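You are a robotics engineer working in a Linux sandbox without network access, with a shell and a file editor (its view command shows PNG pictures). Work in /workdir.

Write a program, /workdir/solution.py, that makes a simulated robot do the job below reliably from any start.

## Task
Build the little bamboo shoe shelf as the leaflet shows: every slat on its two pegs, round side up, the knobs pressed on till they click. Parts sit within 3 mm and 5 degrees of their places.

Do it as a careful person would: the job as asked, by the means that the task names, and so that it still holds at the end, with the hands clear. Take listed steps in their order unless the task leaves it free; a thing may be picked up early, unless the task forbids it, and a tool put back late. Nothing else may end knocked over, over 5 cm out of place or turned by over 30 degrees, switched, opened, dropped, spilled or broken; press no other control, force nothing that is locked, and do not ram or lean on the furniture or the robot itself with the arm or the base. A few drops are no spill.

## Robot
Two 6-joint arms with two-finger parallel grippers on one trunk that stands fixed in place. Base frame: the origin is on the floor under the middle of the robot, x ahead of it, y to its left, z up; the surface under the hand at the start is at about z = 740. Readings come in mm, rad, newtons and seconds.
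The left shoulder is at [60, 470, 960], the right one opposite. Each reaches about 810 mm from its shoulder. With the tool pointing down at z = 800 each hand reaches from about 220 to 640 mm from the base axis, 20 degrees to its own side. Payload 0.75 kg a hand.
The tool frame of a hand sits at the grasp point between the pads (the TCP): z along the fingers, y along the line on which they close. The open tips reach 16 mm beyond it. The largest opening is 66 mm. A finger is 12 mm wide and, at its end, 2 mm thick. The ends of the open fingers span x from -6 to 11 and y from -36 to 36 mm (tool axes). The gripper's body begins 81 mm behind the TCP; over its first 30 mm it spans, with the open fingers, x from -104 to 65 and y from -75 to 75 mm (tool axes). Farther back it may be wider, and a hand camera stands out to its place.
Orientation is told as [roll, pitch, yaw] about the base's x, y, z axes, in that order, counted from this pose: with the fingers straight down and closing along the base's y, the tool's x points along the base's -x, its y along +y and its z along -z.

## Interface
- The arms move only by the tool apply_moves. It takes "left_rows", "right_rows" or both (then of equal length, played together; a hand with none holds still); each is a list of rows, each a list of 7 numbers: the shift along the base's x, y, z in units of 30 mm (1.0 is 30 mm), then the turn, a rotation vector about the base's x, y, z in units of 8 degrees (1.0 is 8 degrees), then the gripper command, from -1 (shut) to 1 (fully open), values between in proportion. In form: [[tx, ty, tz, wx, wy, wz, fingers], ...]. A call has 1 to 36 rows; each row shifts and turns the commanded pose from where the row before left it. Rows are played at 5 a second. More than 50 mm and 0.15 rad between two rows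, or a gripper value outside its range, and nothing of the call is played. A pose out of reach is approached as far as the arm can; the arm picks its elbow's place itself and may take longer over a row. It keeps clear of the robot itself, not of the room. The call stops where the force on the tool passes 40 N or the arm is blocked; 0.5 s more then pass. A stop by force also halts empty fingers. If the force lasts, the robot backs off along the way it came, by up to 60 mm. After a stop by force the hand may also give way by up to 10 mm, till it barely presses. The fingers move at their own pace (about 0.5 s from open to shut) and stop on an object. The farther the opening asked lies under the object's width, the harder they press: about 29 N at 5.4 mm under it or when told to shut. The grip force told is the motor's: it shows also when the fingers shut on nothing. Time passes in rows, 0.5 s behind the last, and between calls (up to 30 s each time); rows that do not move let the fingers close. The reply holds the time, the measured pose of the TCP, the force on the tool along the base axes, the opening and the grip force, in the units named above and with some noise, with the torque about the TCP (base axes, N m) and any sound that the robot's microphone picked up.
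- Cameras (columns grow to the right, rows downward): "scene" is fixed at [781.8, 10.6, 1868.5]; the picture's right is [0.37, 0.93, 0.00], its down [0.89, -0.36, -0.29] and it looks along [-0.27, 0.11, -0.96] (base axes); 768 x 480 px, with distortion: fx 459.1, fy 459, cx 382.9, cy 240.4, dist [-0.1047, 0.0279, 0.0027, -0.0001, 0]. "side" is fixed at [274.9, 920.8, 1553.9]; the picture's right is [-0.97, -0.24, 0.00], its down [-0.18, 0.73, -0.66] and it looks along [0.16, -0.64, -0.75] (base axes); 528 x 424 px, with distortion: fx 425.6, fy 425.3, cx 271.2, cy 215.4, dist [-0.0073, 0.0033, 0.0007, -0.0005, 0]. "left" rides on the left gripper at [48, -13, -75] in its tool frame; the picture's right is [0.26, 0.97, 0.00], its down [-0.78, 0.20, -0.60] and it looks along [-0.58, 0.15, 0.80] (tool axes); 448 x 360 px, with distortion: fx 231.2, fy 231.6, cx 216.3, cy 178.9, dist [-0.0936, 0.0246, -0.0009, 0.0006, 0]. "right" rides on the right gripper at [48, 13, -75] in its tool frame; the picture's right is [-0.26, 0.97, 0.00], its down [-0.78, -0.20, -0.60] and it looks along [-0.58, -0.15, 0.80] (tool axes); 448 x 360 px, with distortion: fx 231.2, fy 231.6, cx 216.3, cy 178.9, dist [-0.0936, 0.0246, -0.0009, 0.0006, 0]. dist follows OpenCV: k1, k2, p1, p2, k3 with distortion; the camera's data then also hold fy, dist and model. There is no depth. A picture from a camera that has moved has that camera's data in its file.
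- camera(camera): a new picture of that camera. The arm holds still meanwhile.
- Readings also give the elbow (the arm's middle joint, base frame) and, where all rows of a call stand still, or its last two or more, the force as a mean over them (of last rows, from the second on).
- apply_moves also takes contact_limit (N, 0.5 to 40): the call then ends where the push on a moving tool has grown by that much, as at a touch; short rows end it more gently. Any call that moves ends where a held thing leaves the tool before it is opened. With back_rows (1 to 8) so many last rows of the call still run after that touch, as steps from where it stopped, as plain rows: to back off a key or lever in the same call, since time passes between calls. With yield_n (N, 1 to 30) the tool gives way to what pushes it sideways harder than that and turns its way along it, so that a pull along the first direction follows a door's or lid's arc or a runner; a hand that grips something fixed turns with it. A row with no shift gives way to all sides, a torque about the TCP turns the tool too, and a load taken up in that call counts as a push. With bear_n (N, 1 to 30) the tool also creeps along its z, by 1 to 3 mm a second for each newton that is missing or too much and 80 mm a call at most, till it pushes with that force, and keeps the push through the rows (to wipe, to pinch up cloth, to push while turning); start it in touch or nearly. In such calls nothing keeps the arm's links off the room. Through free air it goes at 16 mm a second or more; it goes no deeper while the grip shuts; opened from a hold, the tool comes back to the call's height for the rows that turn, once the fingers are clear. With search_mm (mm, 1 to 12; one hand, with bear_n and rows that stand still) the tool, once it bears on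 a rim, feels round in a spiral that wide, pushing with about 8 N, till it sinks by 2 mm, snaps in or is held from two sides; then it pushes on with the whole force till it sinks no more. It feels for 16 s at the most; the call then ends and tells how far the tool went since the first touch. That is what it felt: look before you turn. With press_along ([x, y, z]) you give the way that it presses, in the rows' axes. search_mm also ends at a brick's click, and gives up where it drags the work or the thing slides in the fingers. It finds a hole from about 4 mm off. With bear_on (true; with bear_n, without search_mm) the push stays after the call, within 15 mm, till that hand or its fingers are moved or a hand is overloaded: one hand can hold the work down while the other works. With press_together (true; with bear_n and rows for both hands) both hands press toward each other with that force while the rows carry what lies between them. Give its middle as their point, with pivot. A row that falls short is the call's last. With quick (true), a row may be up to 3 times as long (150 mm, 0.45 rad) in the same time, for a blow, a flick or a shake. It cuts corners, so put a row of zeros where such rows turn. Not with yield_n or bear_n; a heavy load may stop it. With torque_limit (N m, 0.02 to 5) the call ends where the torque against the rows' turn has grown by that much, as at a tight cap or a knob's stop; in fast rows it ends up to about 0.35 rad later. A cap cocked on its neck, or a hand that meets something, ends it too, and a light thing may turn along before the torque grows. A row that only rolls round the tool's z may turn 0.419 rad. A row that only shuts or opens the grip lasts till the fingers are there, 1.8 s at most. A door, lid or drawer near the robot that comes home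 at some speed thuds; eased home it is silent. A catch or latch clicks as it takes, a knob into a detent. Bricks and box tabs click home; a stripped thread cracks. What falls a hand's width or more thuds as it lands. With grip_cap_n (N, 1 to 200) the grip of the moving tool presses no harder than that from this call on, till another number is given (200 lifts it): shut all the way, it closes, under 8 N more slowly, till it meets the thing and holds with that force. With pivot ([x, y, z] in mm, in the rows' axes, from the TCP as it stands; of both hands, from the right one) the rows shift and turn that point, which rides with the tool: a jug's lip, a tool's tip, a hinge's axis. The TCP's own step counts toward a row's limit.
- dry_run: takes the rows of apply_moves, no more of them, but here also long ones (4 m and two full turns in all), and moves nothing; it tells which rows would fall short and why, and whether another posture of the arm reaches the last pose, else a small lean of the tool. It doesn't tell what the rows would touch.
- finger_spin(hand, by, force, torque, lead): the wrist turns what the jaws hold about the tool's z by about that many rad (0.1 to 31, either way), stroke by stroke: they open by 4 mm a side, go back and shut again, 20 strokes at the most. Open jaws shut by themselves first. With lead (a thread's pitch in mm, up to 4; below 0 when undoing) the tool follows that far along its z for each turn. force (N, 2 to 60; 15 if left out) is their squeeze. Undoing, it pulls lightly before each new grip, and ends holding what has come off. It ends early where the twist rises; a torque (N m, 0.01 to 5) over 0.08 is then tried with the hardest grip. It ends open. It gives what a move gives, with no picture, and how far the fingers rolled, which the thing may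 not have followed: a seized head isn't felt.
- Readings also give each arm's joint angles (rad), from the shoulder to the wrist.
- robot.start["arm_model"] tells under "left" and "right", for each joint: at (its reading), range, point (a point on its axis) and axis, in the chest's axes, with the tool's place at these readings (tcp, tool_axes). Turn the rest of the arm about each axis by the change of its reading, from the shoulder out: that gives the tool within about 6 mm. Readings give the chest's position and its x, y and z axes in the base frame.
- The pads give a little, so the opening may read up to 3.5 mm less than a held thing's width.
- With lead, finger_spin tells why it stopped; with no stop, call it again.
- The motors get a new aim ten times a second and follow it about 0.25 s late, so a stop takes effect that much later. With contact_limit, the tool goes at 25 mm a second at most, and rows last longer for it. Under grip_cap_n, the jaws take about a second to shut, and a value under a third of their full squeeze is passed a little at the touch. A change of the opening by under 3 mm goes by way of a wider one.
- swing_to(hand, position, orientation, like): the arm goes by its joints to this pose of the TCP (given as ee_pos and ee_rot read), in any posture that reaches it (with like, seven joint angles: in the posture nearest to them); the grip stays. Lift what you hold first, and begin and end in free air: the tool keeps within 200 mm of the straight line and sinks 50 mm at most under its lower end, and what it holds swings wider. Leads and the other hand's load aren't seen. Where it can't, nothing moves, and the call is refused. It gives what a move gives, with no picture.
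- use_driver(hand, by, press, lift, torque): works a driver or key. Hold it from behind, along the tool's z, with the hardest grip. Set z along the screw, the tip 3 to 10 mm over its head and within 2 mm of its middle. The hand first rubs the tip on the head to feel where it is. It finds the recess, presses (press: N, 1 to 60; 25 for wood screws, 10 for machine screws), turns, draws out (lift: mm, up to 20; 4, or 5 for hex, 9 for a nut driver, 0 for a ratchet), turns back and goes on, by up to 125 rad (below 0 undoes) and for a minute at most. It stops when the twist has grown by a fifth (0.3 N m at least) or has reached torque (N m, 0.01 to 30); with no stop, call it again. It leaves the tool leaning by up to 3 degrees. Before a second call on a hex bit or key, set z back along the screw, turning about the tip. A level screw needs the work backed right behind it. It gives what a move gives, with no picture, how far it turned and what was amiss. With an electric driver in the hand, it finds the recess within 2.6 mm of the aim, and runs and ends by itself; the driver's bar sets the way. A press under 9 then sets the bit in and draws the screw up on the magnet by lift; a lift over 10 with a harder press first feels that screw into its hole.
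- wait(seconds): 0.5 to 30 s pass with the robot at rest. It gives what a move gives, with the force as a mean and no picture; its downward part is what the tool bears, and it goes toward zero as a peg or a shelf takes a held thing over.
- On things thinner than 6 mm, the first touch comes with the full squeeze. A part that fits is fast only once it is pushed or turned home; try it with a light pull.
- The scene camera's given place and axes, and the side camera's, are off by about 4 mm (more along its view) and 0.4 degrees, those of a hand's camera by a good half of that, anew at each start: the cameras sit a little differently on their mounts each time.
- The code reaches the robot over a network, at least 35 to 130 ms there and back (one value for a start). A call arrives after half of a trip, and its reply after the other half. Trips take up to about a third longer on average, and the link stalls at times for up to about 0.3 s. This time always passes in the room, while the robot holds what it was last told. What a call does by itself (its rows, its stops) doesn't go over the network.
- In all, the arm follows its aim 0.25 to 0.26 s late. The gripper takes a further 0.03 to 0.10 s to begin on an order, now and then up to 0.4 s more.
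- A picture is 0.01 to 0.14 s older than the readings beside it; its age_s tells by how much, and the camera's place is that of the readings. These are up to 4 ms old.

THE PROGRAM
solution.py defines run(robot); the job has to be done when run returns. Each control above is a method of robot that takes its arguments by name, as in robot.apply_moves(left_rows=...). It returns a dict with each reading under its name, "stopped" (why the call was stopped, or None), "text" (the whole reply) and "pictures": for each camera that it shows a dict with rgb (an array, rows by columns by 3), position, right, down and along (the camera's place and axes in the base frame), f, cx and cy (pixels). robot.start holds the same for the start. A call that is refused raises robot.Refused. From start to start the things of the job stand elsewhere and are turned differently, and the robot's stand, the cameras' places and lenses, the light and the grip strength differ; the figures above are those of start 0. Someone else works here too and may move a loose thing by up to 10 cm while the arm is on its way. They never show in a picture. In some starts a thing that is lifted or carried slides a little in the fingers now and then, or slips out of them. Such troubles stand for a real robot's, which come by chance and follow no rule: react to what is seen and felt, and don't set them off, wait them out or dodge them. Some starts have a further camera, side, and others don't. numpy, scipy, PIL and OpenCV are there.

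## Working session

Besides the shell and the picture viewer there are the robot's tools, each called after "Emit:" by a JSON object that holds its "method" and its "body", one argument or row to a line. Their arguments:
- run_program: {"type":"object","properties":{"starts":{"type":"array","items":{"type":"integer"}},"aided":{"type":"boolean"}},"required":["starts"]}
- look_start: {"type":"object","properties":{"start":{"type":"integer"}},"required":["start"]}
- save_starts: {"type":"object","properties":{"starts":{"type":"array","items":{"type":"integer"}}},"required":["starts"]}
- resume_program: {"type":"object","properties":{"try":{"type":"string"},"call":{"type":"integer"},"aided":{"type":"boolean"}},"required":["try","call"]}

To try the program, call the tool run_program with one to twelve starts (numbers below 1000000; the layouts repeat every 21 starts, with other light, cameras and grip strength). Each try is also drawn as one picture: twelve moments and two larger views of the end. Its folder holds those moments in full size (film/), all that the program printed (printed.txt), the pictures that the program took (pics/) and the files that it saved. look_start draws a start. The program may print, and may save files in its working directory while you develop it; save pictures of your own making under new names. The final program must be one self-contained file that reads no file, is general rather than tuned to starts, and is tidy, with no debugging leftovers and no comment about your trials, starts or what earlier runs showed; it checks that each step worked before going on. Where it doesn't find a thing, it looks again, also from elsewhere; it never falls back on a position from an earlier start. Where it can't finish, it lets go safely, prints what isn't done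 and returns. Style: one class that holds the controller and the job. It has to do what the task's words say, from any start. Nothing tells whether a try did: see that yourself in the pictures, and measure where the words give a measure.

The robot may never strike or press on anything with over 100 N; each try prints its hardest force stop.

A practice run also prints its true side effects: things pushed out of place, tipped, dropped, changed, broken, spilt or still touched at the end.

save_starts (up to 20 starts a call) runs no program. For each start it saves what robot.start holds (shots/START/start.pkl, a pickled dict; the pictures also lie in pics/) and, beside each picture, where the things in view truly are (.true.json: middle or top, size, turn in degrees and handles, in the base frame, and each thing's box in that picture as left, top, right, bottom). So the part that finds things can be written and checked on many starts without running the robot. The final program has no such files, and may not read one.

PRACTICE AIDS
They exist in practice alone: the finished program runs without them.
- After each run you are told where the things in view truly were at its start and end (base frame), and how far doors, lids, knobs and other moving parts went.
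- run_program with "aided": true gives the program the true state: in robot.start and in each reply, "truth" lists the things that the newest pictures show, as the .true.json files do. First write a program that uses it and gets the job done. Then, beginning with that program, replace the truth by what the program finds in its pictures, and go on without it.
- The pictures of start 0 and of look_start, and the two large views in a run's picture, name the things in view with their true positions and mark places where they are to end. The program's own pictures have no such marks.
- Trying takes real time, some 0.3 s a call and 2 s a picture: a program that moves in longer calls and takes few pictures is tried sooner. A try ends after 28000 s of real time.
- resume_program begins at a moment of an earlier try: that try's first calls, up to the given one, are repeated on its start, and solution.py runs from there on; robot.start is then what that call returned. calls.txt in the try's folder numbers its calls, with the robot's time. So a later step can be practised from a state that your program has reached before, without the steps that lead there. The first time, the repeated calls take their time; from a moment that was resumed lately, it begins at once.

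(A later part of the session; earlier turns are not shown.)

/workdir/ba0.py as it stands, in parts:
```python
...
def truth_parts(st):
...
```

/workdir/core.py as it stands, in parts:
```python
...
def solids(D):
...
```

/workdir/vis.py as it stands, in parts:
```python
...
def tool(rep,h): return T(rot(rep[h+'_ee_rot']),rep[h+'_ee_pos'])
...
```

View /workdir/start0/pics/000_scene.png

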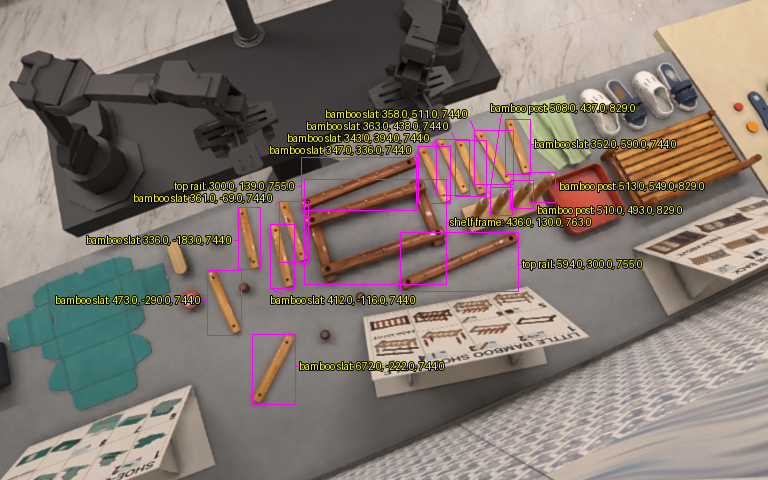

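View /workdir/v/a.png

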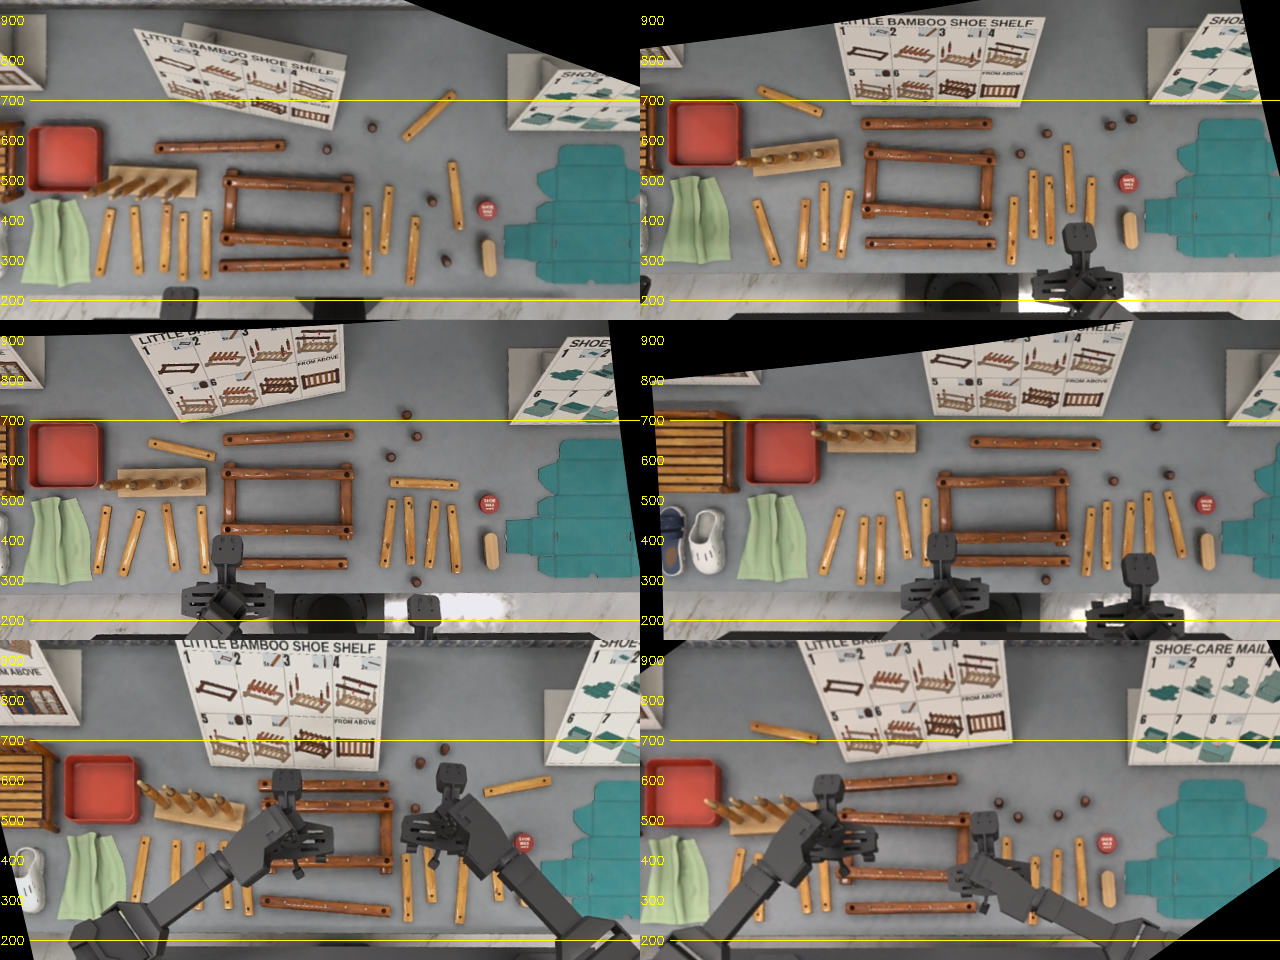

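```bash
cd /workdir && rm -f ba0.pkl && cat > t9.py <<'E'
from core import *
from ba0 import truth_parts
np.set_printoptions(suppress=True,linewidth=200,precision=0)
cols={}
for s in range(21):
    th=json.load(open(f'shots/{s}/pics/000_scene.true.json'))['things']
    st=pickle.load(open(f'shots/{s}/start.pkl','rb'))
    f=[t for t in th if t['name']=='shelf frame'][0]; r=sorted([t for t in th if t['name']=='top rail'],key=lambda t:t['centre'][0])
    d=lambda c:min(np.hypot(c[0]-60,c[1]-470),np.hypot(c[0]-60,c[1]+470))
    far=[(*map(int,t['centre'][:2]),int(t['yaw']+90+90)%180-90) for t in th if t['name']=='bamboo slat' and d(t['centre'])>570]
    print(s,'F',*map(int,f['centre'][:2]),'near',*map(int,r[0]['centre'][:2]),'far',*map(int,r[1]['centre'][:2]),int(r[1]['yaw']+180)%180-90,'slats',far,st['arm_model']['left']['point'][1],st['chest position'],np.array(st['pictures']['scene']['position']))
E
python3 t9.py
```

```text
0 F 436 130 near 300 139 far 594 300 1 slats [(672, -222, -47)] [60.0, 470.0, 0.0] [-0.1, -0.1, 960.1] [ 782.   11. 1868.]
1 F 479 132 near 315 131 far 647 121 5 slats [(667, -282, -80)] [60.0, 470.0, 0.0] [-0.1, -0.0, 959.9] [ 173.  211. 1910.]
2 F 425 34 near 274 33 far 558 45 -3 slats [(689, -277, 63)] [60.0, 470.0, 0.0] [-0.1, -0.0, 960.0] [ 205. -258. 1849.]
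3 F 458 24 near 281 29 far 583 35 0 slats [] [60.0, 470.0, 0.0] [0.1, 0.1, 960.0] [ 131.  -40. 1932.]
4 F 490 131 near 341 127 far 640 136 0 slats [(697, 476, 69)] [60.0, 470.0, 0.0] [0.0, 0.1, 960.1] [ 564.  130. 1959.]
5 F 441 80 near 278 82 far 591 78 8 slats [] [60.0, 470.0, 0.0] [0.2, 0.0, 959.8] [ 221.  315. 1872.]
6 F 446 82 near 309 100 far 586 81 -4 slats [(664, -330, -71)] [60.0, 470.0, 0.0] [-0.2, -0.1, 960.1] [ 168.  359. 1915.]
7 F 455 133 near 289 134 far 590 130 -2 slats [(574, -197, 50)] [60.0, 470.0, 0.0] [-0.1, 0.2, 959.9] [ 194.  272. 1860.]
8 F 431 72 near 275 77 far 583 85 0 slats [] [60.0, 470.0, 0.0] [-0.3, 0.1, 960.1] [ 256.   73. 1902.]
9 F 430 188 near 283 172 far 595 219 3 slats [(400, -11, 1), (723, 489, 78)] [60.0, 470.0, 0.0] [0.1, 0.0, 960.2] [  78. -117. 2164.]
10 F 443 140 near 288 47 far 624 138 -1 slats [(513, -74, -1)] [60.0, 470.0, 0.0] [0.1, -0.1, 959.9] [ 514.   59. 1891.]
11 F 424 96 near 286 121 far 568 63 0 slats [] [60.0, 470.0, 0.0] [-0.1, 0.0, 960.0] [ 564.   90. 1887.]
12 F 477 133 near 347 135 far 613 130 -1 slats [] [60.0, 470.0, 0.0] [-0.0, 0.0, 960.2] [ 174.  379. 1827.]
13 F 499 136 near 342 150 far 658 133 2 slats [(628, 400, 77)] [60.0, 470.0, 0.0] [-0.0, -0.1, 959.9] [ 604.   88. 1901.]
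14 F 440 85 near 297 79 far 595 67 4 slats [] [60.0, 470.0, 0.0] [-0.0, -0.1, 960.0] [  76.  267. 1832.]
15 F 477 -61 near 347 -65 far 640 -140 -1 slats [] [60.0, 470.0, 0.0] [0.0, -0.1, 960.0] [ 560.  -44. 1880.]
16 F 443 132 near 284 142 far 618 126 1 slats [(604, -127, -6)] [60.0, 470.0, 0.0] [-0.1, 0.1, 960.0] [ 604.  196. 1873.]
17 F 435 87 near 267 78 far 598 105 3 slats [] [60.0, 470.0, 0.0] [0.0, -0.1, 959.9] [ 174.  -51. 1924.]
18 F 440 135 near 288 134 far 583 135 0 slats [] [60.0, 470.0, 0.0] [0.1, -0.0, 959.9] [ 663.  185. 1846.]
19 F 451 43 near 295 45 far 584 27 1 slats [(591, -254, -66)] [60.0, 470.0, 0.0] [0.1, 0.0, 959.9] [ 198.  230. 1868.]
20 F 430 -19 near 277 -6 far 570 -23 1 slats [] [60.0, 470.0, 0.0] [-0.0, 0.1, 959.9] [  34.   73. 2203.]
```

```bash
mkdir -p /workdir/src && cd /workdir/src && cat > a_geometry.py <<'E'
"""Builds the little bamboo shoe shelf with two soft arms.

The arms' readings are too rough for pegs and holes, so every picture is compared, edge by edge,
with models of the parts. One Kalman filter keeps the poses of the parts, the mounts of the cameras
and the errors of the arms. Lengths are in mm, angles in rad, poses are 4 x 4 matrices.
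"""
from itertools import product
from types import SimpleNamespace as Record

import cv2
import numpy as np
from numpy.linalg import inv, norm, solve
from scipy.ndimage import gaussian_filter1d
from scipy.spatial import ConvexHull
from scipy.spatial.transform import Rotation

X, Y, Z = range(3)
DEG = np.pi / 180
TABLE_Z = 740.0

# A part's origin is the middle of its underside. Slats run along x, rails along y, posts along z.
RAIL_X, HOLE_Y, PEG_PITCH = 68.0, 145.0, 50.0
FRAME_TOP, RAIL_TOP, PEG_LENGTH = 35.6, 19.8, 10.3
POST_FOOT, POST_SHOULDER, POST_LENGTH = 18.0, 125.7, 163.5
HOLDER_PITCH, HOLDER_TOP = 56.0, 25.0
WIDTH = {"slat": 23.4, "rail": 26.5, "post": 23.1, "knob": 22.5}

UPPER_ARM, ELBOW_OFFSET, FOREARM, HAND_LENGTH = 300.0, 59.5, 300.0, 199.7
STRAIGHT_ELBOW = np.arctan2(ELBOW_OFFSET, UPPER_ARM)
JOINT_LOW = np.array([-2.9, -1.4, STRAIGHT_ELBOW + 0.3, -2.9, 0.25, -2.98])
JOINT_HIGH = np.array([2.9, 1.15, 2.9, 2.9, 2.13, 2.98])
FRICTION = np.array([3.3, 21, 9, 16, 6, 17]) / 1000
FULL_OPENING = 66.0


# ---------------------------------------------------------------- poses

def shift(x=0.0, y=0.0, z=0.0):
    """Translation; like most helpers here it also takes arrays and then gives a stack of poses."""
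    offset = np.stack(np.broadcast_arrays(x, y, z), -1)
    pose = np.tile(np.eye(4), offset.shape[:-1] + (1, 1))
    pose[..., :3, 3] = offset
    return pose


def turn(axis, angle):
    pose = shift(np.zeros(np.shape(angle)))
    i, j = (axis + 1) % 3, (axis + 2) % 3
    pose[..., i, i] = pose[..., j, j] = np.cos(angle)
    pose[..., j, i], pose[..., i, j] = np.sin(angle), -np.sin(angle)
    return pose


def flat(x, y, yaw, z=TABLE_Z):
    return shift(x, y, z) @ turn(Z, yaw)


def heading(pose):
    return np.arctan2(pose[1, 0] - pose[0, 1], pose[0, 0] + pose[1, 1])


def apply(pose, points):
    return np.asarray(points, float) @ np.swapaxes(pose[..., :3, :3], -1, -2) + pose[..., None, :3, 3]


def nudge(pose, step):
    """Shifts a pose by step[:3] and turns it about its own origin by the rotation vector step[3:]."""
    step = np.asarray(step, float)
    result = shift(*(pose[:3, 3] + step[..., :3]).T)
    result[..., :3, :3] = Rotation.from_rotvec(step[..., 3:]).as_matrix() @ pose[:3, :3]
    return result


def gap(goal, pose):
    """The step that nudges pose onto goal."""
    return np.r_[goal[:3, 3] - pose[:3, 3], Rotation.from_matrix(goal[:3, :3] @ pose[:3, :3].T).as_rotvec()]


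def to_twist(point, axes=np.eye(3)):
    """Maps a small step, taken at a point in the given axes, to a twist about the base's origin."""
    return np.block([[axes, np.cross(point, axes.T).T], [np.zeros((3, 3)), axes]])


def unit(vectors):
    return vectors / norm(vectors, axis=-1, keepdims=True)


# ---------------------------------------------------------------- arm

def links(angles):
    """Frames of the six joints and of the tool, seen from the shoulder."""
    offsets = [shift(), shift(), shift(ELBOW_OFFSET, 0, UPPER_ARM), shift(z=FOREARM), shift(), shift()]
    frames = [shift()]
    for offset, axis, angle in zip(offsets, (Z, Y, Y, Z, Y, Z), np.moveaxis(angles, -1, 0)):
        frames.append(frames[-1] @ offset @ turn(axis, angle))
    return frames[1:] + [frames[-1] @ shift(z=HAND_LENGTH)]


def joint_angles(tool):
    """Angles, elbow up, that give this tool pose as seen from the shoulder."""
    x, y, z = np.moveaxis(tool[..., :3, 3] - HAND_LENGTH * tool[..., :3, 2], -1, 0)
    upper = np.hypot(UPPER_ARM, ELBOW_OFFSET)
    bend = np.arccos(np.clip((x * x + y * y + z * z - upper ** 2 - FOREARM ** 2) / (2 * upper * FOREARM), -1, 1))
    waist = np.arctan2(y, x)
    lean = np.arctan2(np.hypot(x, y), z) - np.arctan2(FOREARM * np.sin(bend), upper + FOREARM * np.cos(bend))
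    wrist = turn(Y, -lean - bend) @ turn(Z, -waist) @ tool
    return np.stack([waist, lean - STRAIGHT_ELBOW, bend + STRAIGHT_ELBOW,
                     np.arctan2(wrist[..., 1, 2], wrist[..., 0, 2]), np.arccos(np.clip(wrist[..., 2, 2], -1, 1)),
                     np.arctan2(wrist[..., 2, 1], -wrist[..., 2, 0])], -1)


def joint_axes(frames):
    return [frame[..., :3, axis] for frame, axis in zip(frames, (Z, Y, Y, Z, Y, Z))]


def gravity_torques(angles):
    """Rough torques (N m) that the arm's own weight puts on its joints."""
    frames = links(angles)
    places = [frame[..., :3, 3] for frame in frames]
    masses = [(1, 0.8, (places[1] + places[2]) / 2), (2, 0.8, (places[2] + places[3]) / 2), (4, 0.6, places[4]),
              (5, 0.55, apply(frames[6], [[-10, 0, -85]])[..., 0, :])]
    return np.stack([sum((axis * np.cross(centre - places[joint], [0, 0, -0.00981 * mass])).sum(-1)
                         for last, mass, centre in masses if joint <= last)
                     for joint, axis in enumerate(joint_axes(frames))], -1)


def hand_balls(side, opening):
    """Balls (x, y, z, radius, margin wanted) that cover a hand, in its tool frame."""
    finger = [(x, y, z, radius, 1) for xs, y, z, radius in (
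        ((0, 8), 1, 15.5, 1), ((-1.5, 8.5), 2.6, 9, 2.2), ((-3, 8.5), 4.5, 2, 3.5), ((-4.5, 9), 6.5, -7, 4.5),
        ((-7, 10.5), 9, -19, 6), ((-12, 13), 13, -34, 9), ((-15, 18), 14, -56, 12)) for x in xs]
    balls = [(x, way * (y + opening / 2), z, radius, margin) for x, y, z, radius, margin in finger for way in (-1, 1)]
    balls += [(x, y, -91, 20, 5) for x in (-12, 12) for y in (-60, -30, 0, 30, 60)]
    balls += [(-82, 0, -103, 30, 5), (-50, 0, -100, 22, 5), (53, -13 * side, -82, 20, 5), (35, -13 * side, -98, 18, 5)]
    return np.array(balls + [(0, 0, z, 42, 8) for z in (-135, -168, -200)], float)


# ---------------------------------------------------------------- models of the parts

TABLE, DARK, LIGHT, PEG, HOLE, POST, KNOB, BLOCK, FINGER = range(9)
COLOURS = np.array([(128, 128, 128), (125, 62, 27), (200, 142, 60), (167, 130, 77), (32, 20, 12),
                    (150, 88, 32), (62, 38, 30), (170, 132, 82), (34, 34, 34)], float)


def colour_spread(*colours):
    """Covariance of such colours under changing light."""
    return sum(np.outer(colour, colour) for colour in colours) / 16 + 64 * np.eye(3) + 64


def contrast(inner, outer):
    """Channel weights that best tell two colours apart; zeros if they look alike."""
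    weights = solve(colour_spread(inner, outer), inner - outer)
    strength = weights @ (inner - outer)
    return weights / strength if strength > 3 else np.zeros(3)


CONTRAST = np.array([[contrast(inner, outer) for outer in COLOURS] for inner in COLOURS])


def lathe(profile, x=0.0, y=0.0, z=0.0, sides=16):
    stretch = 2 / (1 + np.cos(np.pi / sides))
    return np.array([(x + stretch * radius * np.cos(angle), y + stretch * radius * np.sin(angle), z + height)
                     for radius, height in profile for angle in np.arange(sides) * 2 * np.pi / sides])


def beam(profile, half_length, axis, across=0.0, z=0.0):
    points = np.array([(end * half_length, across + side * width, z + height)
                       for width, height in profile for side in (-1, 1) for end in (-1, 1)])
    return points if axis == X else points[:, [1, 0, 2]]


def rail_solids(x=0.0, z=0.0):
    profile = [(12.6, 0), (13.23, 0.64), (13.23, 13.5), (12.3, 16.2), (10.6, 17.3), (2, 19.6)]
    holes = [(lathe([(6.4, 19.5), (6.4, 19.7)], x, end * HOLE_Y, z, 20), HOLE) for end in (-1, 1)]
    pegs = [(lathe([(2.56, 18.6), (2.56, 28.1), (1.92, 30.15)], x, k * PEG_PITCH, z, 12), PEG) for k in range(-2, 3)]
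    return [(beam(profile, 161.5, Y, x, z), DARK)] + holes + pegs


def finger_solids(way):
    blade = [(x, y, 16) for x in (-1.1, 8.7) for y in (0, 1.8)]
    blade += [(x, y, -38) for x in (-19.4, 20.5) for y in (4.7, 21.8)]
    root = [(x, y, z) for x, z in ((22, -34), (30, -45), (30, -58), (24, -90), (-27, -90), (-27, -50), (-21, -34))
            for y in (4, 25)]
    return [(np.array(blade) * [1, way, 1], FINGER), (np.array(root, float) * [1, way, 1], None)]


def model(solids, boxes=()):
    """A shape made of convex solids (corners, material), with points along all edges that may show.

    A solid without material only hides things. The boxes (centre, half size) are what the hands avoid.
    """
    shape = Record(solids=[], boxes=np.array(boxes, float).reshape(-1, 2, 3))
    samples = []
    for number, (corners, material) in enumerate(solids):
        hull = ConvexHull(corners)
        centre = (corners.min(0) + corners.max(0)) / 2
        shape.solids.append(Record(planes=np.unique(hull.equations.round(4), axis=0), centre=centre,
                                   radius=norm(corners - centre, axis=1).max(),
                                   material=FINGER if material is None else material))
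        normals, girth = hull.equations[:, :3], np.median(np.ptp(corners, axis=0))
        for face, corner in product(range(len(normals)), range(3)):
            other = hull.neighbors[face, corner]
            start, end = corners[np.delete(hull.simplices[face], corner)]
            length = norm(end - start)
            if material is not None and other > face and length > 0.5 and normals[face] @ normals[other] < 0.99999:
                count = max(1, round(length / 1.5))
                samples += [np.r_[start + (k + 0.5) / count * (end - start), (end - start) / length,
                                  normals[face], normals[other], number, material, girth] for k in range(count)]
    shape.samples = np.array(samples)
    return shape


def models():
    cross_bar = [(14, 0), (14.6, 0.64), (14.6, 11.2), (12.7, 13.2), (9.3, 14.1)]
    slat = [(11.7, 0), (11.7, 5.03), (10.05, 6.8), (7, 7.7), (2, 8.37)]
    post = [(lathe([(11.54, POST_FOOT), (11.54, POST_SHOULDER)], sides=24), POST),
            (lathe([(5.33, POST_SHOULDER - 1), (5.33, POST_LENGTH - 3.8), (3.76, POST_LENGTH)]), PEG),
            (lathe([(3.76, 0), (5.33, 3.8), (5.33, POST_FOOT + 1)]), PEG)]
    return {
        "frame": model(rail_solids(-RAIL_X, 15.7) + rail_solids(RAIL_X, 15.7)
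                       + [(beam(cross_bar, 93.7, X, end * HOLE_Y), DARK) for end in (-1, 1)],
                       [box for way in (-1, 1) for box in (((way * RAIL_X, 0, 18), (13.5, 162, 18)),
                                                           ((way * RAIL_X, 0, 41), (3, 103, 5)),
                                                           ((0, way * HOLE_Y, 8), (94, 15, 8)))]),
        "rail": model(rail_solids(), [((0, 0, 10), (13.3, 162, 10)), ((0, 0, 25), (3, 103, 5))]),
        "slat": model([(beam(slat, 84.8, X), LIGHT)]
                      + [(lathe([(3.33, 8.2), (3.33, 8.5)], end * RAIL_X), HOLE) for end in (-1, 1)],
                      [((0, 0, 4.2), (85, 11.7, 4.2))]),
        "post": model(post, [((0, 0, 72), (11.5, 11.5, 54)), ((0, 0, 82), (5.4, 5.4, 82))]),
        "knob": model([(lathe([(11.24, 0), (11.24, 19.8), (5.3, 27.8)], sides=24), KNOB)],
                      [((0, 0, 14), (11.2, 11.2, 14))]),
        "holder": model([(beam([(33.7, 0), (33.7, HOLDER_TOP)], 111, Y), BLOCK)], [((0, 0, 12.5), (34, 111, 12.5))]),
        "finger-": model(finger_solids(-1)),
        "finger+": model(finger_solids(1)),
    }


E
cat > b_vision.py <<'E'
# ---------------------------------------------------------------- pictures

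def camera_pose(picture):
    left, _, right = np.linalg.svd(np.c_[picture["right"], picture["down"], picture["along"]])
    pose = shift(*picture["position"])
    pose[:3, :3] = left @ right
    return pose


def project(picture, points):
    """Pixels of points given in the camera's frame; those behind it or far aside land off the picture."""
    depth = np.maximum(points[..., 2], 1.0)
    x, y = (np.clip(points[..., axis] / depth, -1.6, 1.6) for axis in (X, Y))
    k1, k2, p1, p2, k3 = picture.get("dist", np.zeros(5))
    r2 = x * x + y * y
    radial = 1 + k1 * r2 + k2 * r2 ** 2 + k3 * r2 ** 3
    column = picture["f"] * (x * radial + 2 * p1 * x * y + p2 * (r2 + 2 * x * x)) + picture["cx"]
    row = picture.get("fy", picture["f"]) * (y * radial + p1 * (r2 + 2 * y * y) + 2 * p2 * x * y) + picture["cy"]
    return np.where(((points[..., 2] > 12) & (r2 < 2.2))[..., None], np.stack([column, row], -1), -1000.0)


def inside(picture, pixels, border=0):
    return ((pixels >= border) & (pixels <= np.array(picture["rgb"].shape[1::-1]) - 1 - border)).all(-1)


def sample(image, pixels):
    pixels = pixels.astype(np.float32)
    return cv2.remap(image, pixels[..., 0], pixels[..., 1], cv2.INTER_LINEAR, borderMode=cv2.BORDER_REPLICATE)


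def balanced(picture, camera):
    """The picture's colours, scaled so that the table is middle grey."""
    image = picture["rgb"].astype(np.float32)
    pixels = project(picture, apply(inv(camera), [*product(range(270, 690, 12), range(-500, 600, 12), [TABLE_Z])]))
    columns, rows = pixels[inside(picture, pixels)].astype(int).T
    colours = image[rows, columns]
    colours = colours[(np.ptp(colours, axis=1) < 0.25 * colours.max(1)) & (colours.max(1) > 65)]
    return image * (128 / np.median(colours, axis=0)) if len(colours) > 20 else image


def first_hits(eye, rays, owners, scene):
    """Distance and material of the first solid along each ray, apart from the ray's own solid."""
    depth, material = np.full(len(rays), 1e5), np.full(len(rays), TABLE)
    for number, (shape, pose) in enumerate(scene):
        origin, ways = apply(inv(pose), [eye])[0], rays @ pose[:3, :3]
        for index, solid in enumerate(shape.solids):
            centre = solid.centre - origin
            near = centre @ centre - (ways @ centre) ** 2 < solid.radius ** 2
            near = np.flatnonzero(near & (owners != 100 * number + index))
            if len(near):
                slope = ways[near] @ solid.planes[:, :3].T + 1e-12
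                reach = -(solid.planes[:, :3] @ origin + solid.planes[:, 3]) / slope
                enter, leave = np.where(slope < 0, reach, 0).max(1), np.where(slope >= 0, reach, 1e5).min(1)
                hit = (enter < leave) & (enter < depth[near])
                depth[near[hit]], material[near[hit]] = enter[hit], solid.material
    return depth.reshape(3, -1), material.reshape(3, -1)


def pick_out(edges, which):
    return Record(**{name: values[which] for name, values in vars(edges).items()})


def outline(view, camera, scene, spacing=3, only=None):
    """Points on the visible outlines of the scene's (shape, pose) pairs, some pixels apart."""
    picture, rows = view.picture, []
    for number, (shape, pose) in enumerate(scene):
        if only is None or number in only:
            relative = inv(camera) @ pose
            sight = shape.samples[:, :3] - inv(relative)[:3, 3]
            rim = ((sight * shape.samples[:, 6:9]).sum(1) > 0) != ((sight * shape.samples[:, 9:12]).sum(1) > 0)
            rim &= shape.samples[:, 14] * picture["f"] > 4 * norm(sight, axis=1)
            found, outward = shape.samples[rim], unit(np.cross(shape.samples[rim, 3:6], sight[rim]))
            outward *= np.sign((outward * (found[:, 6:9] + found[:, 9:12])).sum(1))[:, None]
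            rows.append(np.c_[found[:, :3], apply(relative, found[:, :3]), found[:, 3:6] @ relative[:3, :3].T,
                              outward @ relative[:3, :3].T, np.full(len(found), number), found[:, 12:14],
                              np.abs(found[:, 3:6]).argmax(1)])
    rows = np.vstack(rows)
    rows = rows[inside(picture, project(picture, rows[:, 3:6]), 5)]
    rows = rows[np.unique(np.c_[project(picture, rows[:, 3:6]) // spacing, rows[:, 12:14]], axis=0,
                          return_index=True)[1]]
    local, seen, tangent, outward = rows[:, :3], rows[:, 3:6], rows[:, 6:9], rows[:, 9:12]
    owner, solid, material, direction = rows[:, 12:].astype(int).T
    pixel, distance = project(picture, seen), norm(seen, axis=1)
    normal = unit(project(picture, seen + 0.05 * tangent) - pixel)[:, ::-1] * [1, -1]
    normal *= np.sign((normal * (project(picture, seen + 0.05 * outward) - pixel)).sum(1))[:, None]
    aside = outward * (2.5 * distance / picture["f"])[:, None]
    rays = unit(np.vstack([seen, seen + aside, seen - aside])) @ camera[:3, :3].T
    depth, behind = first_hits(camera[:3, 3], rays, np.tile(100 * owner + solid, 3), scene)
    weights = CONTRAST[material, behind[1]]
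    clear = (depth[0] > distance - 1.2) & (depth[1:].min(0) > distance * (1 - 7 / picture["f"]) - 6)
    return pick_out(Record(local=local, pixel=pixel, normal=normal, weights=weights, owner=owner,
                           material=material, direction=direction), clear & weights.any(1))


def edge_offsets(view, edges, pixels, reach):
    """How far along its normal each edge really lies (pixels), and how clearly it shows (0 to 1)."""
    steps = np.arange(-4 - np.ceil(reach.max()), 5 + np.ceil(reach.max()))
    line = pixels[:, None] + steps[:, None] * edges.normal[:, None]
    tangent = edges.normal[:, None, ::-1] * [1, -1]
    profile = (sum(sample(view.image, line + k * tangent) for k in (-1, 0, 1)) * edges.weights[:, None]).sum(2) / 3
    drop = -4 * gaussian_filter1d(profile, 1.0, axis=1, order=1, mode="nearest")
    before, at, after, steps = drop[:, :-2], drop[:, 1:-1], drop[:, 2:], steps[1:-1]
    peak = (at >= before) & (at > after) & (at > 0.15) & (np.abs(steps) <= reach[:, None] + 0.5)
    score = peak * at * np.exp(-0.5 * (steps / reach[:, None]) ** 2)
    best = np.arange(len(score)), score.argmax(1)
    fraction = 0.5 * (before - after)[best] / np.minimum((before - 2 * at + after)[best], -1e-6)
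    return steps[best[1]] + np.clip(fraction, -1, 1), (score[best] > 0) * np.minimum(at[best] / 0.8, 1)


def edge_scores(view, edges, pixels, blur):
    """How well the edges agree with the blurred picture, for each of many guesses at their pixels."""
    if blur not in view.gradients:
        view.gradients[blur] = np.gradient(cv2.GaussianBlur(view.image, (0, 0), blur), axis=(1, 0))
    drop = -sum((sample(gradient, pixels) * (edges.weights * edges.normal[:, [axis]]).astype(np.float32)).sum(-1)
                for axis, gradient in enumerate(view.gradients[blur]))
    return (np.clip(2.5 * np.hypot(blur, 1.2) * drop, -0.3, 0.8) * inside(view.picture, pixels)).mean(-1)


def pixel_slopes(view, camera, points, normals):
    """How a twist of the points in the base frame moves their pixels along the normals."""
    seen = apply(inv(camera), points)
    pixels = project(view.picture, seen)
    slopes = np.stack([((project(view.picture, seen + 0.01 * axis) - pixels) * normals).sum(1) * 100
                       for axis in camera[:3, :3]], 1)
    return pixels, np.c_[slopes, np.cross(points, slopes)]


# ---------------------------------------------------------------- the table seen from above

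CELL = 2.5
MAP_X, MAP_Y = np.mgrid[180:860:CELL, -720:720:CELL]


def map_pixels(view, camera, height):
    return project(view.picture, apply(inv(camera), np.dstack([MAP_X, MAP_Y, 0 * MAP_X + TABLE_Z + height])))


def likeness(image, material):
    error = image - COLOURS[material]
    return np.exp(-((error @ inv(colour_spread(COLOURS[material]))) * error).sum(-1) / 8).astype(np.float32)


def on_map(array, points):
    cells = np.round((points[..., :2] - [MAP_X[0, 0], MAP_Y[0, 0]]) / CELL).astype(int)
    cells = np.clip(cells, 0, np.array(array.shape) - 1)
    return array[cells[..., 0], cells[..., 1]]


def footprint(rectangles, yaw, grow):
    """Mask of rectangles (x, y, half x, half y), grown and turned, with the origin in its middle."""
    cells = int(max(np.hypot(abs(x) + half_x, abs(y) + half_y) for x, y, half_x, half_y in rectangles) / CELL) + 8
    u, v = np.mgrid[-cells:cells + 1, -cells:cells + 1] * CELL
    u, v = u * np.cos(yaw) + v * np.sin(yaw), v * np.cos(yaw) - u * np.sin(yaw)
    return np.any([(abs(u - x) <= half_x + grow) & (abs(v - y) <= half_y + grow)
                   for x, y, half_x, half_y in rectangles], axis=0)


def match(plan, rectangles, yaws, surround=1.0):
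    """For each cell the best score, and its yaw, of a pattern that is filled inside and empty around."""
    best, best_yaw = np.full(plan.shape, -1.0), np.zeros(plan.shape)
    for yaw in yaws:
        core = footprint(rectangles, yaw, -2)
        ring = footprint(rectangles, yaw, 10) & ~footprint(rectangles, yaw, 4)
        kernel = (core / core.sum() - surround * ring / ring.sum()).astype(np.float32)
        score = cv2.filter2D(plan, -1, kernel, borderType=cv2.BORDER_CONSTANT)
        best_yaw[score > best], best = yaw, np.maximum(best, score)
    return best, best_yaw


def peaks(score, yaws, count, floor, apart=14):
    """Poses on the table at the highest peaks of a score."""
    score, poses = score.copy(), []
    while len(poses) < count and score.max() > floor:
        cell = np.unravel_index(score.argmax(), score.shape)
        poses.append(flat(MAP_X[cell], MAP_Y[cell], yaws[cell]))
        score[np.hypot(MAP_X - MAP_X[cell], MAP_Y - MAP_Y[cell]) < apart] = -1
    return poses


E
cd /workdir && cat > t10.py <<'E'
exec(open('src/a_geometry.py').read()+open('src/b_vision.py').read())
import pickle,json,time
from ba0 import truth_parts
np.set_printoptions(suppress=True,linewidth=200,precision=0)
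ims=[]
for s in range(21):
    st=pickle.load(open(f'shots/{s}/start.pkl','rb')); p=st['pictures']['scene']; C=camera_pose(p); im=balanced(p,C)
    tp=truth_parts(json.load(open(f'shots/{s}/pics/000_scene.true.json'))['things']); c={}
    for k,M in tp:
        pts={'slat':[(x,0,8) for x in range(-50,51,10)],'rail':[(0,y,19) for y in range(-125,126,50)],'frame':[(x,y,35) for x in(-68,68) for y in range(-125,126,50)],'post':[(0,0,z) for z in range(50,110,10)],'holder':[(x,y,25) for x in(-25,25) for y in range(-100,101,20)]}[k]
        v=sample(im,project(p,apply(inv(C)@M,pts))[None])[0]; c.setdefault(k,[]).extend(v[v[:,0]>v[:,2]*1.3])
    print(s,{k:np.median(v,0).astype(int).tolist() for k,v in c.items() if len(v)})
    if s in(1,9,20,16):
        view=Record(picture=p,image=im); o=sample(im,map_pixels(view,C,10))
        ims.append(np.hstack([np.clip(o[::-1,::-1,::-1],0,255),(np.dstack([likeness(o,KNOB),likeness(o,LIGHT),likeness(o,DARK)])*255)[::-1,::-1]]))
cv2.imwrite('v/a.png',np.vstack(ims))
E
python3 t10.py
```

```text
0 {'frame': [111, 67, 41], 'slat': [202, 150, 86], 'rail': [111, 67, 42], 'post': [108, 72, 43], 'holder': [114, 88, 62]}
1 {'frame': [151, 92, 62], 'slat': [203, 145, 85], 'rail': [148, 91, 58], 'post': [116, 72, 36], 'holder': [181, 143, 101]}
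2 {'frame': [124, 78, 48], 'slat': [193, 138, 73], 'rail': [119, 74, 49], 'post': [111, 78, 53], 'holder': [166, 126, 87]}
3 {'frame': [137, 80, 48], 'slat': [198, 146, 82], 'rail': [141, 86, 53], 'post': [135, 82, 36], 'holder': [189, 151, 109]}
4 {'frame': [139, 83, 53], 'slat': [199, 142, 78], 'rail': [147, 89, 52], 'post': [117, 72, 32], 'holder': [176, 141, 100]}
5 {'frame': [137, 84, 51], 'slat': [183, 139, 95], 'rail': [107, 65, 42], 'post': [149, 104, 65], 'holder': [123, 100, 78]}
6 {'frame': [149, 91, 60], 'slat': [212, 153, 88], 'rail': [140, 84, 54], 'post': [125, 77, 38], 'holder': [178, 141, 105]}
7 {'frame': [134, 80, 51], 'slat': [204, 148, 82], 'rail': [144, 87, 54], 'post': [127, 79, 37], 'holder': [170, 135, 96]}
8 {'frame': [126, 80, 57], 'slat': [136, 108, 80], 'rail': [112, 76, 58], 'post': [174, 138, 97], 'holder': [171, 132, 91]}
9 {'frame': [144, 86, 59], 'slat': [207, 151, 86], 'rail': [141, 88, 55], 'post': [123, 74, 32], 'holder': [180, 145, 100]}
10 {'frame': [142, 79, 49], 'slat': [195, 141, 84], 'rail': [137, 83, 52], 'post': [119, 79, 42], 'holder': [165, 131, 95]}
11 {'frame': [142, 82, 47], 'slat': [211, 154, 93], 'rail': [118, 69, 42], 'post': [120, 74, 39], 'holder': [189, 150, 110]}
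12 {'frame': [103, 55, 24], 'slat': [191, 137, 77], 'rail': [90, 47, 18], 'post': [124, 84, 51], 'holder': [123, 81, 61]}
13 {'frame': [130, 80, 55], 'slat': [194, 141, 81], 'rail': [142, 88, 55], 'post': [100, 59, 30], 'holder': [179, 143, 105]}
14 {'frame': [140, 84, 48], 'slat': [212, 150, 80], 'rail': [142, 79, 47], 'post': [124, 73, 34], 'holder': [177, 140, 96]}
15 {'frame': [118, 72, 47], 'slat': [193, 138, 80], 'rail': [137, 82, 53], 'post': [119, 75, 35], 'holder': [159, 125, 91]}
16 {'frame': [140, 82, 47], 'slat': [197, 144, 85], 'rail': [141, 83, 50], 'post': [95, 57, 33], 'holder': [176, 141, 108]}
17 {'frame': [141, 80, 50], 'slat': [206, 150, 85], 'rail': [139, 83, 52], 'post': [120, 72, 33], 'holder': [175, 140, 96]}
18 {'frame': [139, 84, 53], 'slat': [205, 147, 82], 'rail': [141, 85, 50], 'post': [101, 64, 35], 'holder': [179, 141, 100]}
19 {'frame': [147, 87, 53], 'slat': [192, 139, 85], 'rail': [139, 80, 46], 'post': [130, 84, 49], 'holder': [147, 114, 91]}
20 {'frame': [138, 84, 55], 'slat': [194, 144, 84], 'rail': [144, 86, 55], 'post': [150, 106, 66], 'holder': [159, 124, 90]}[ WARN:0@1.680] global loadsave.cpp:1063 imwrite_ Unsupported depth image for selected encoder is fallbacked to CV_8U.
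```

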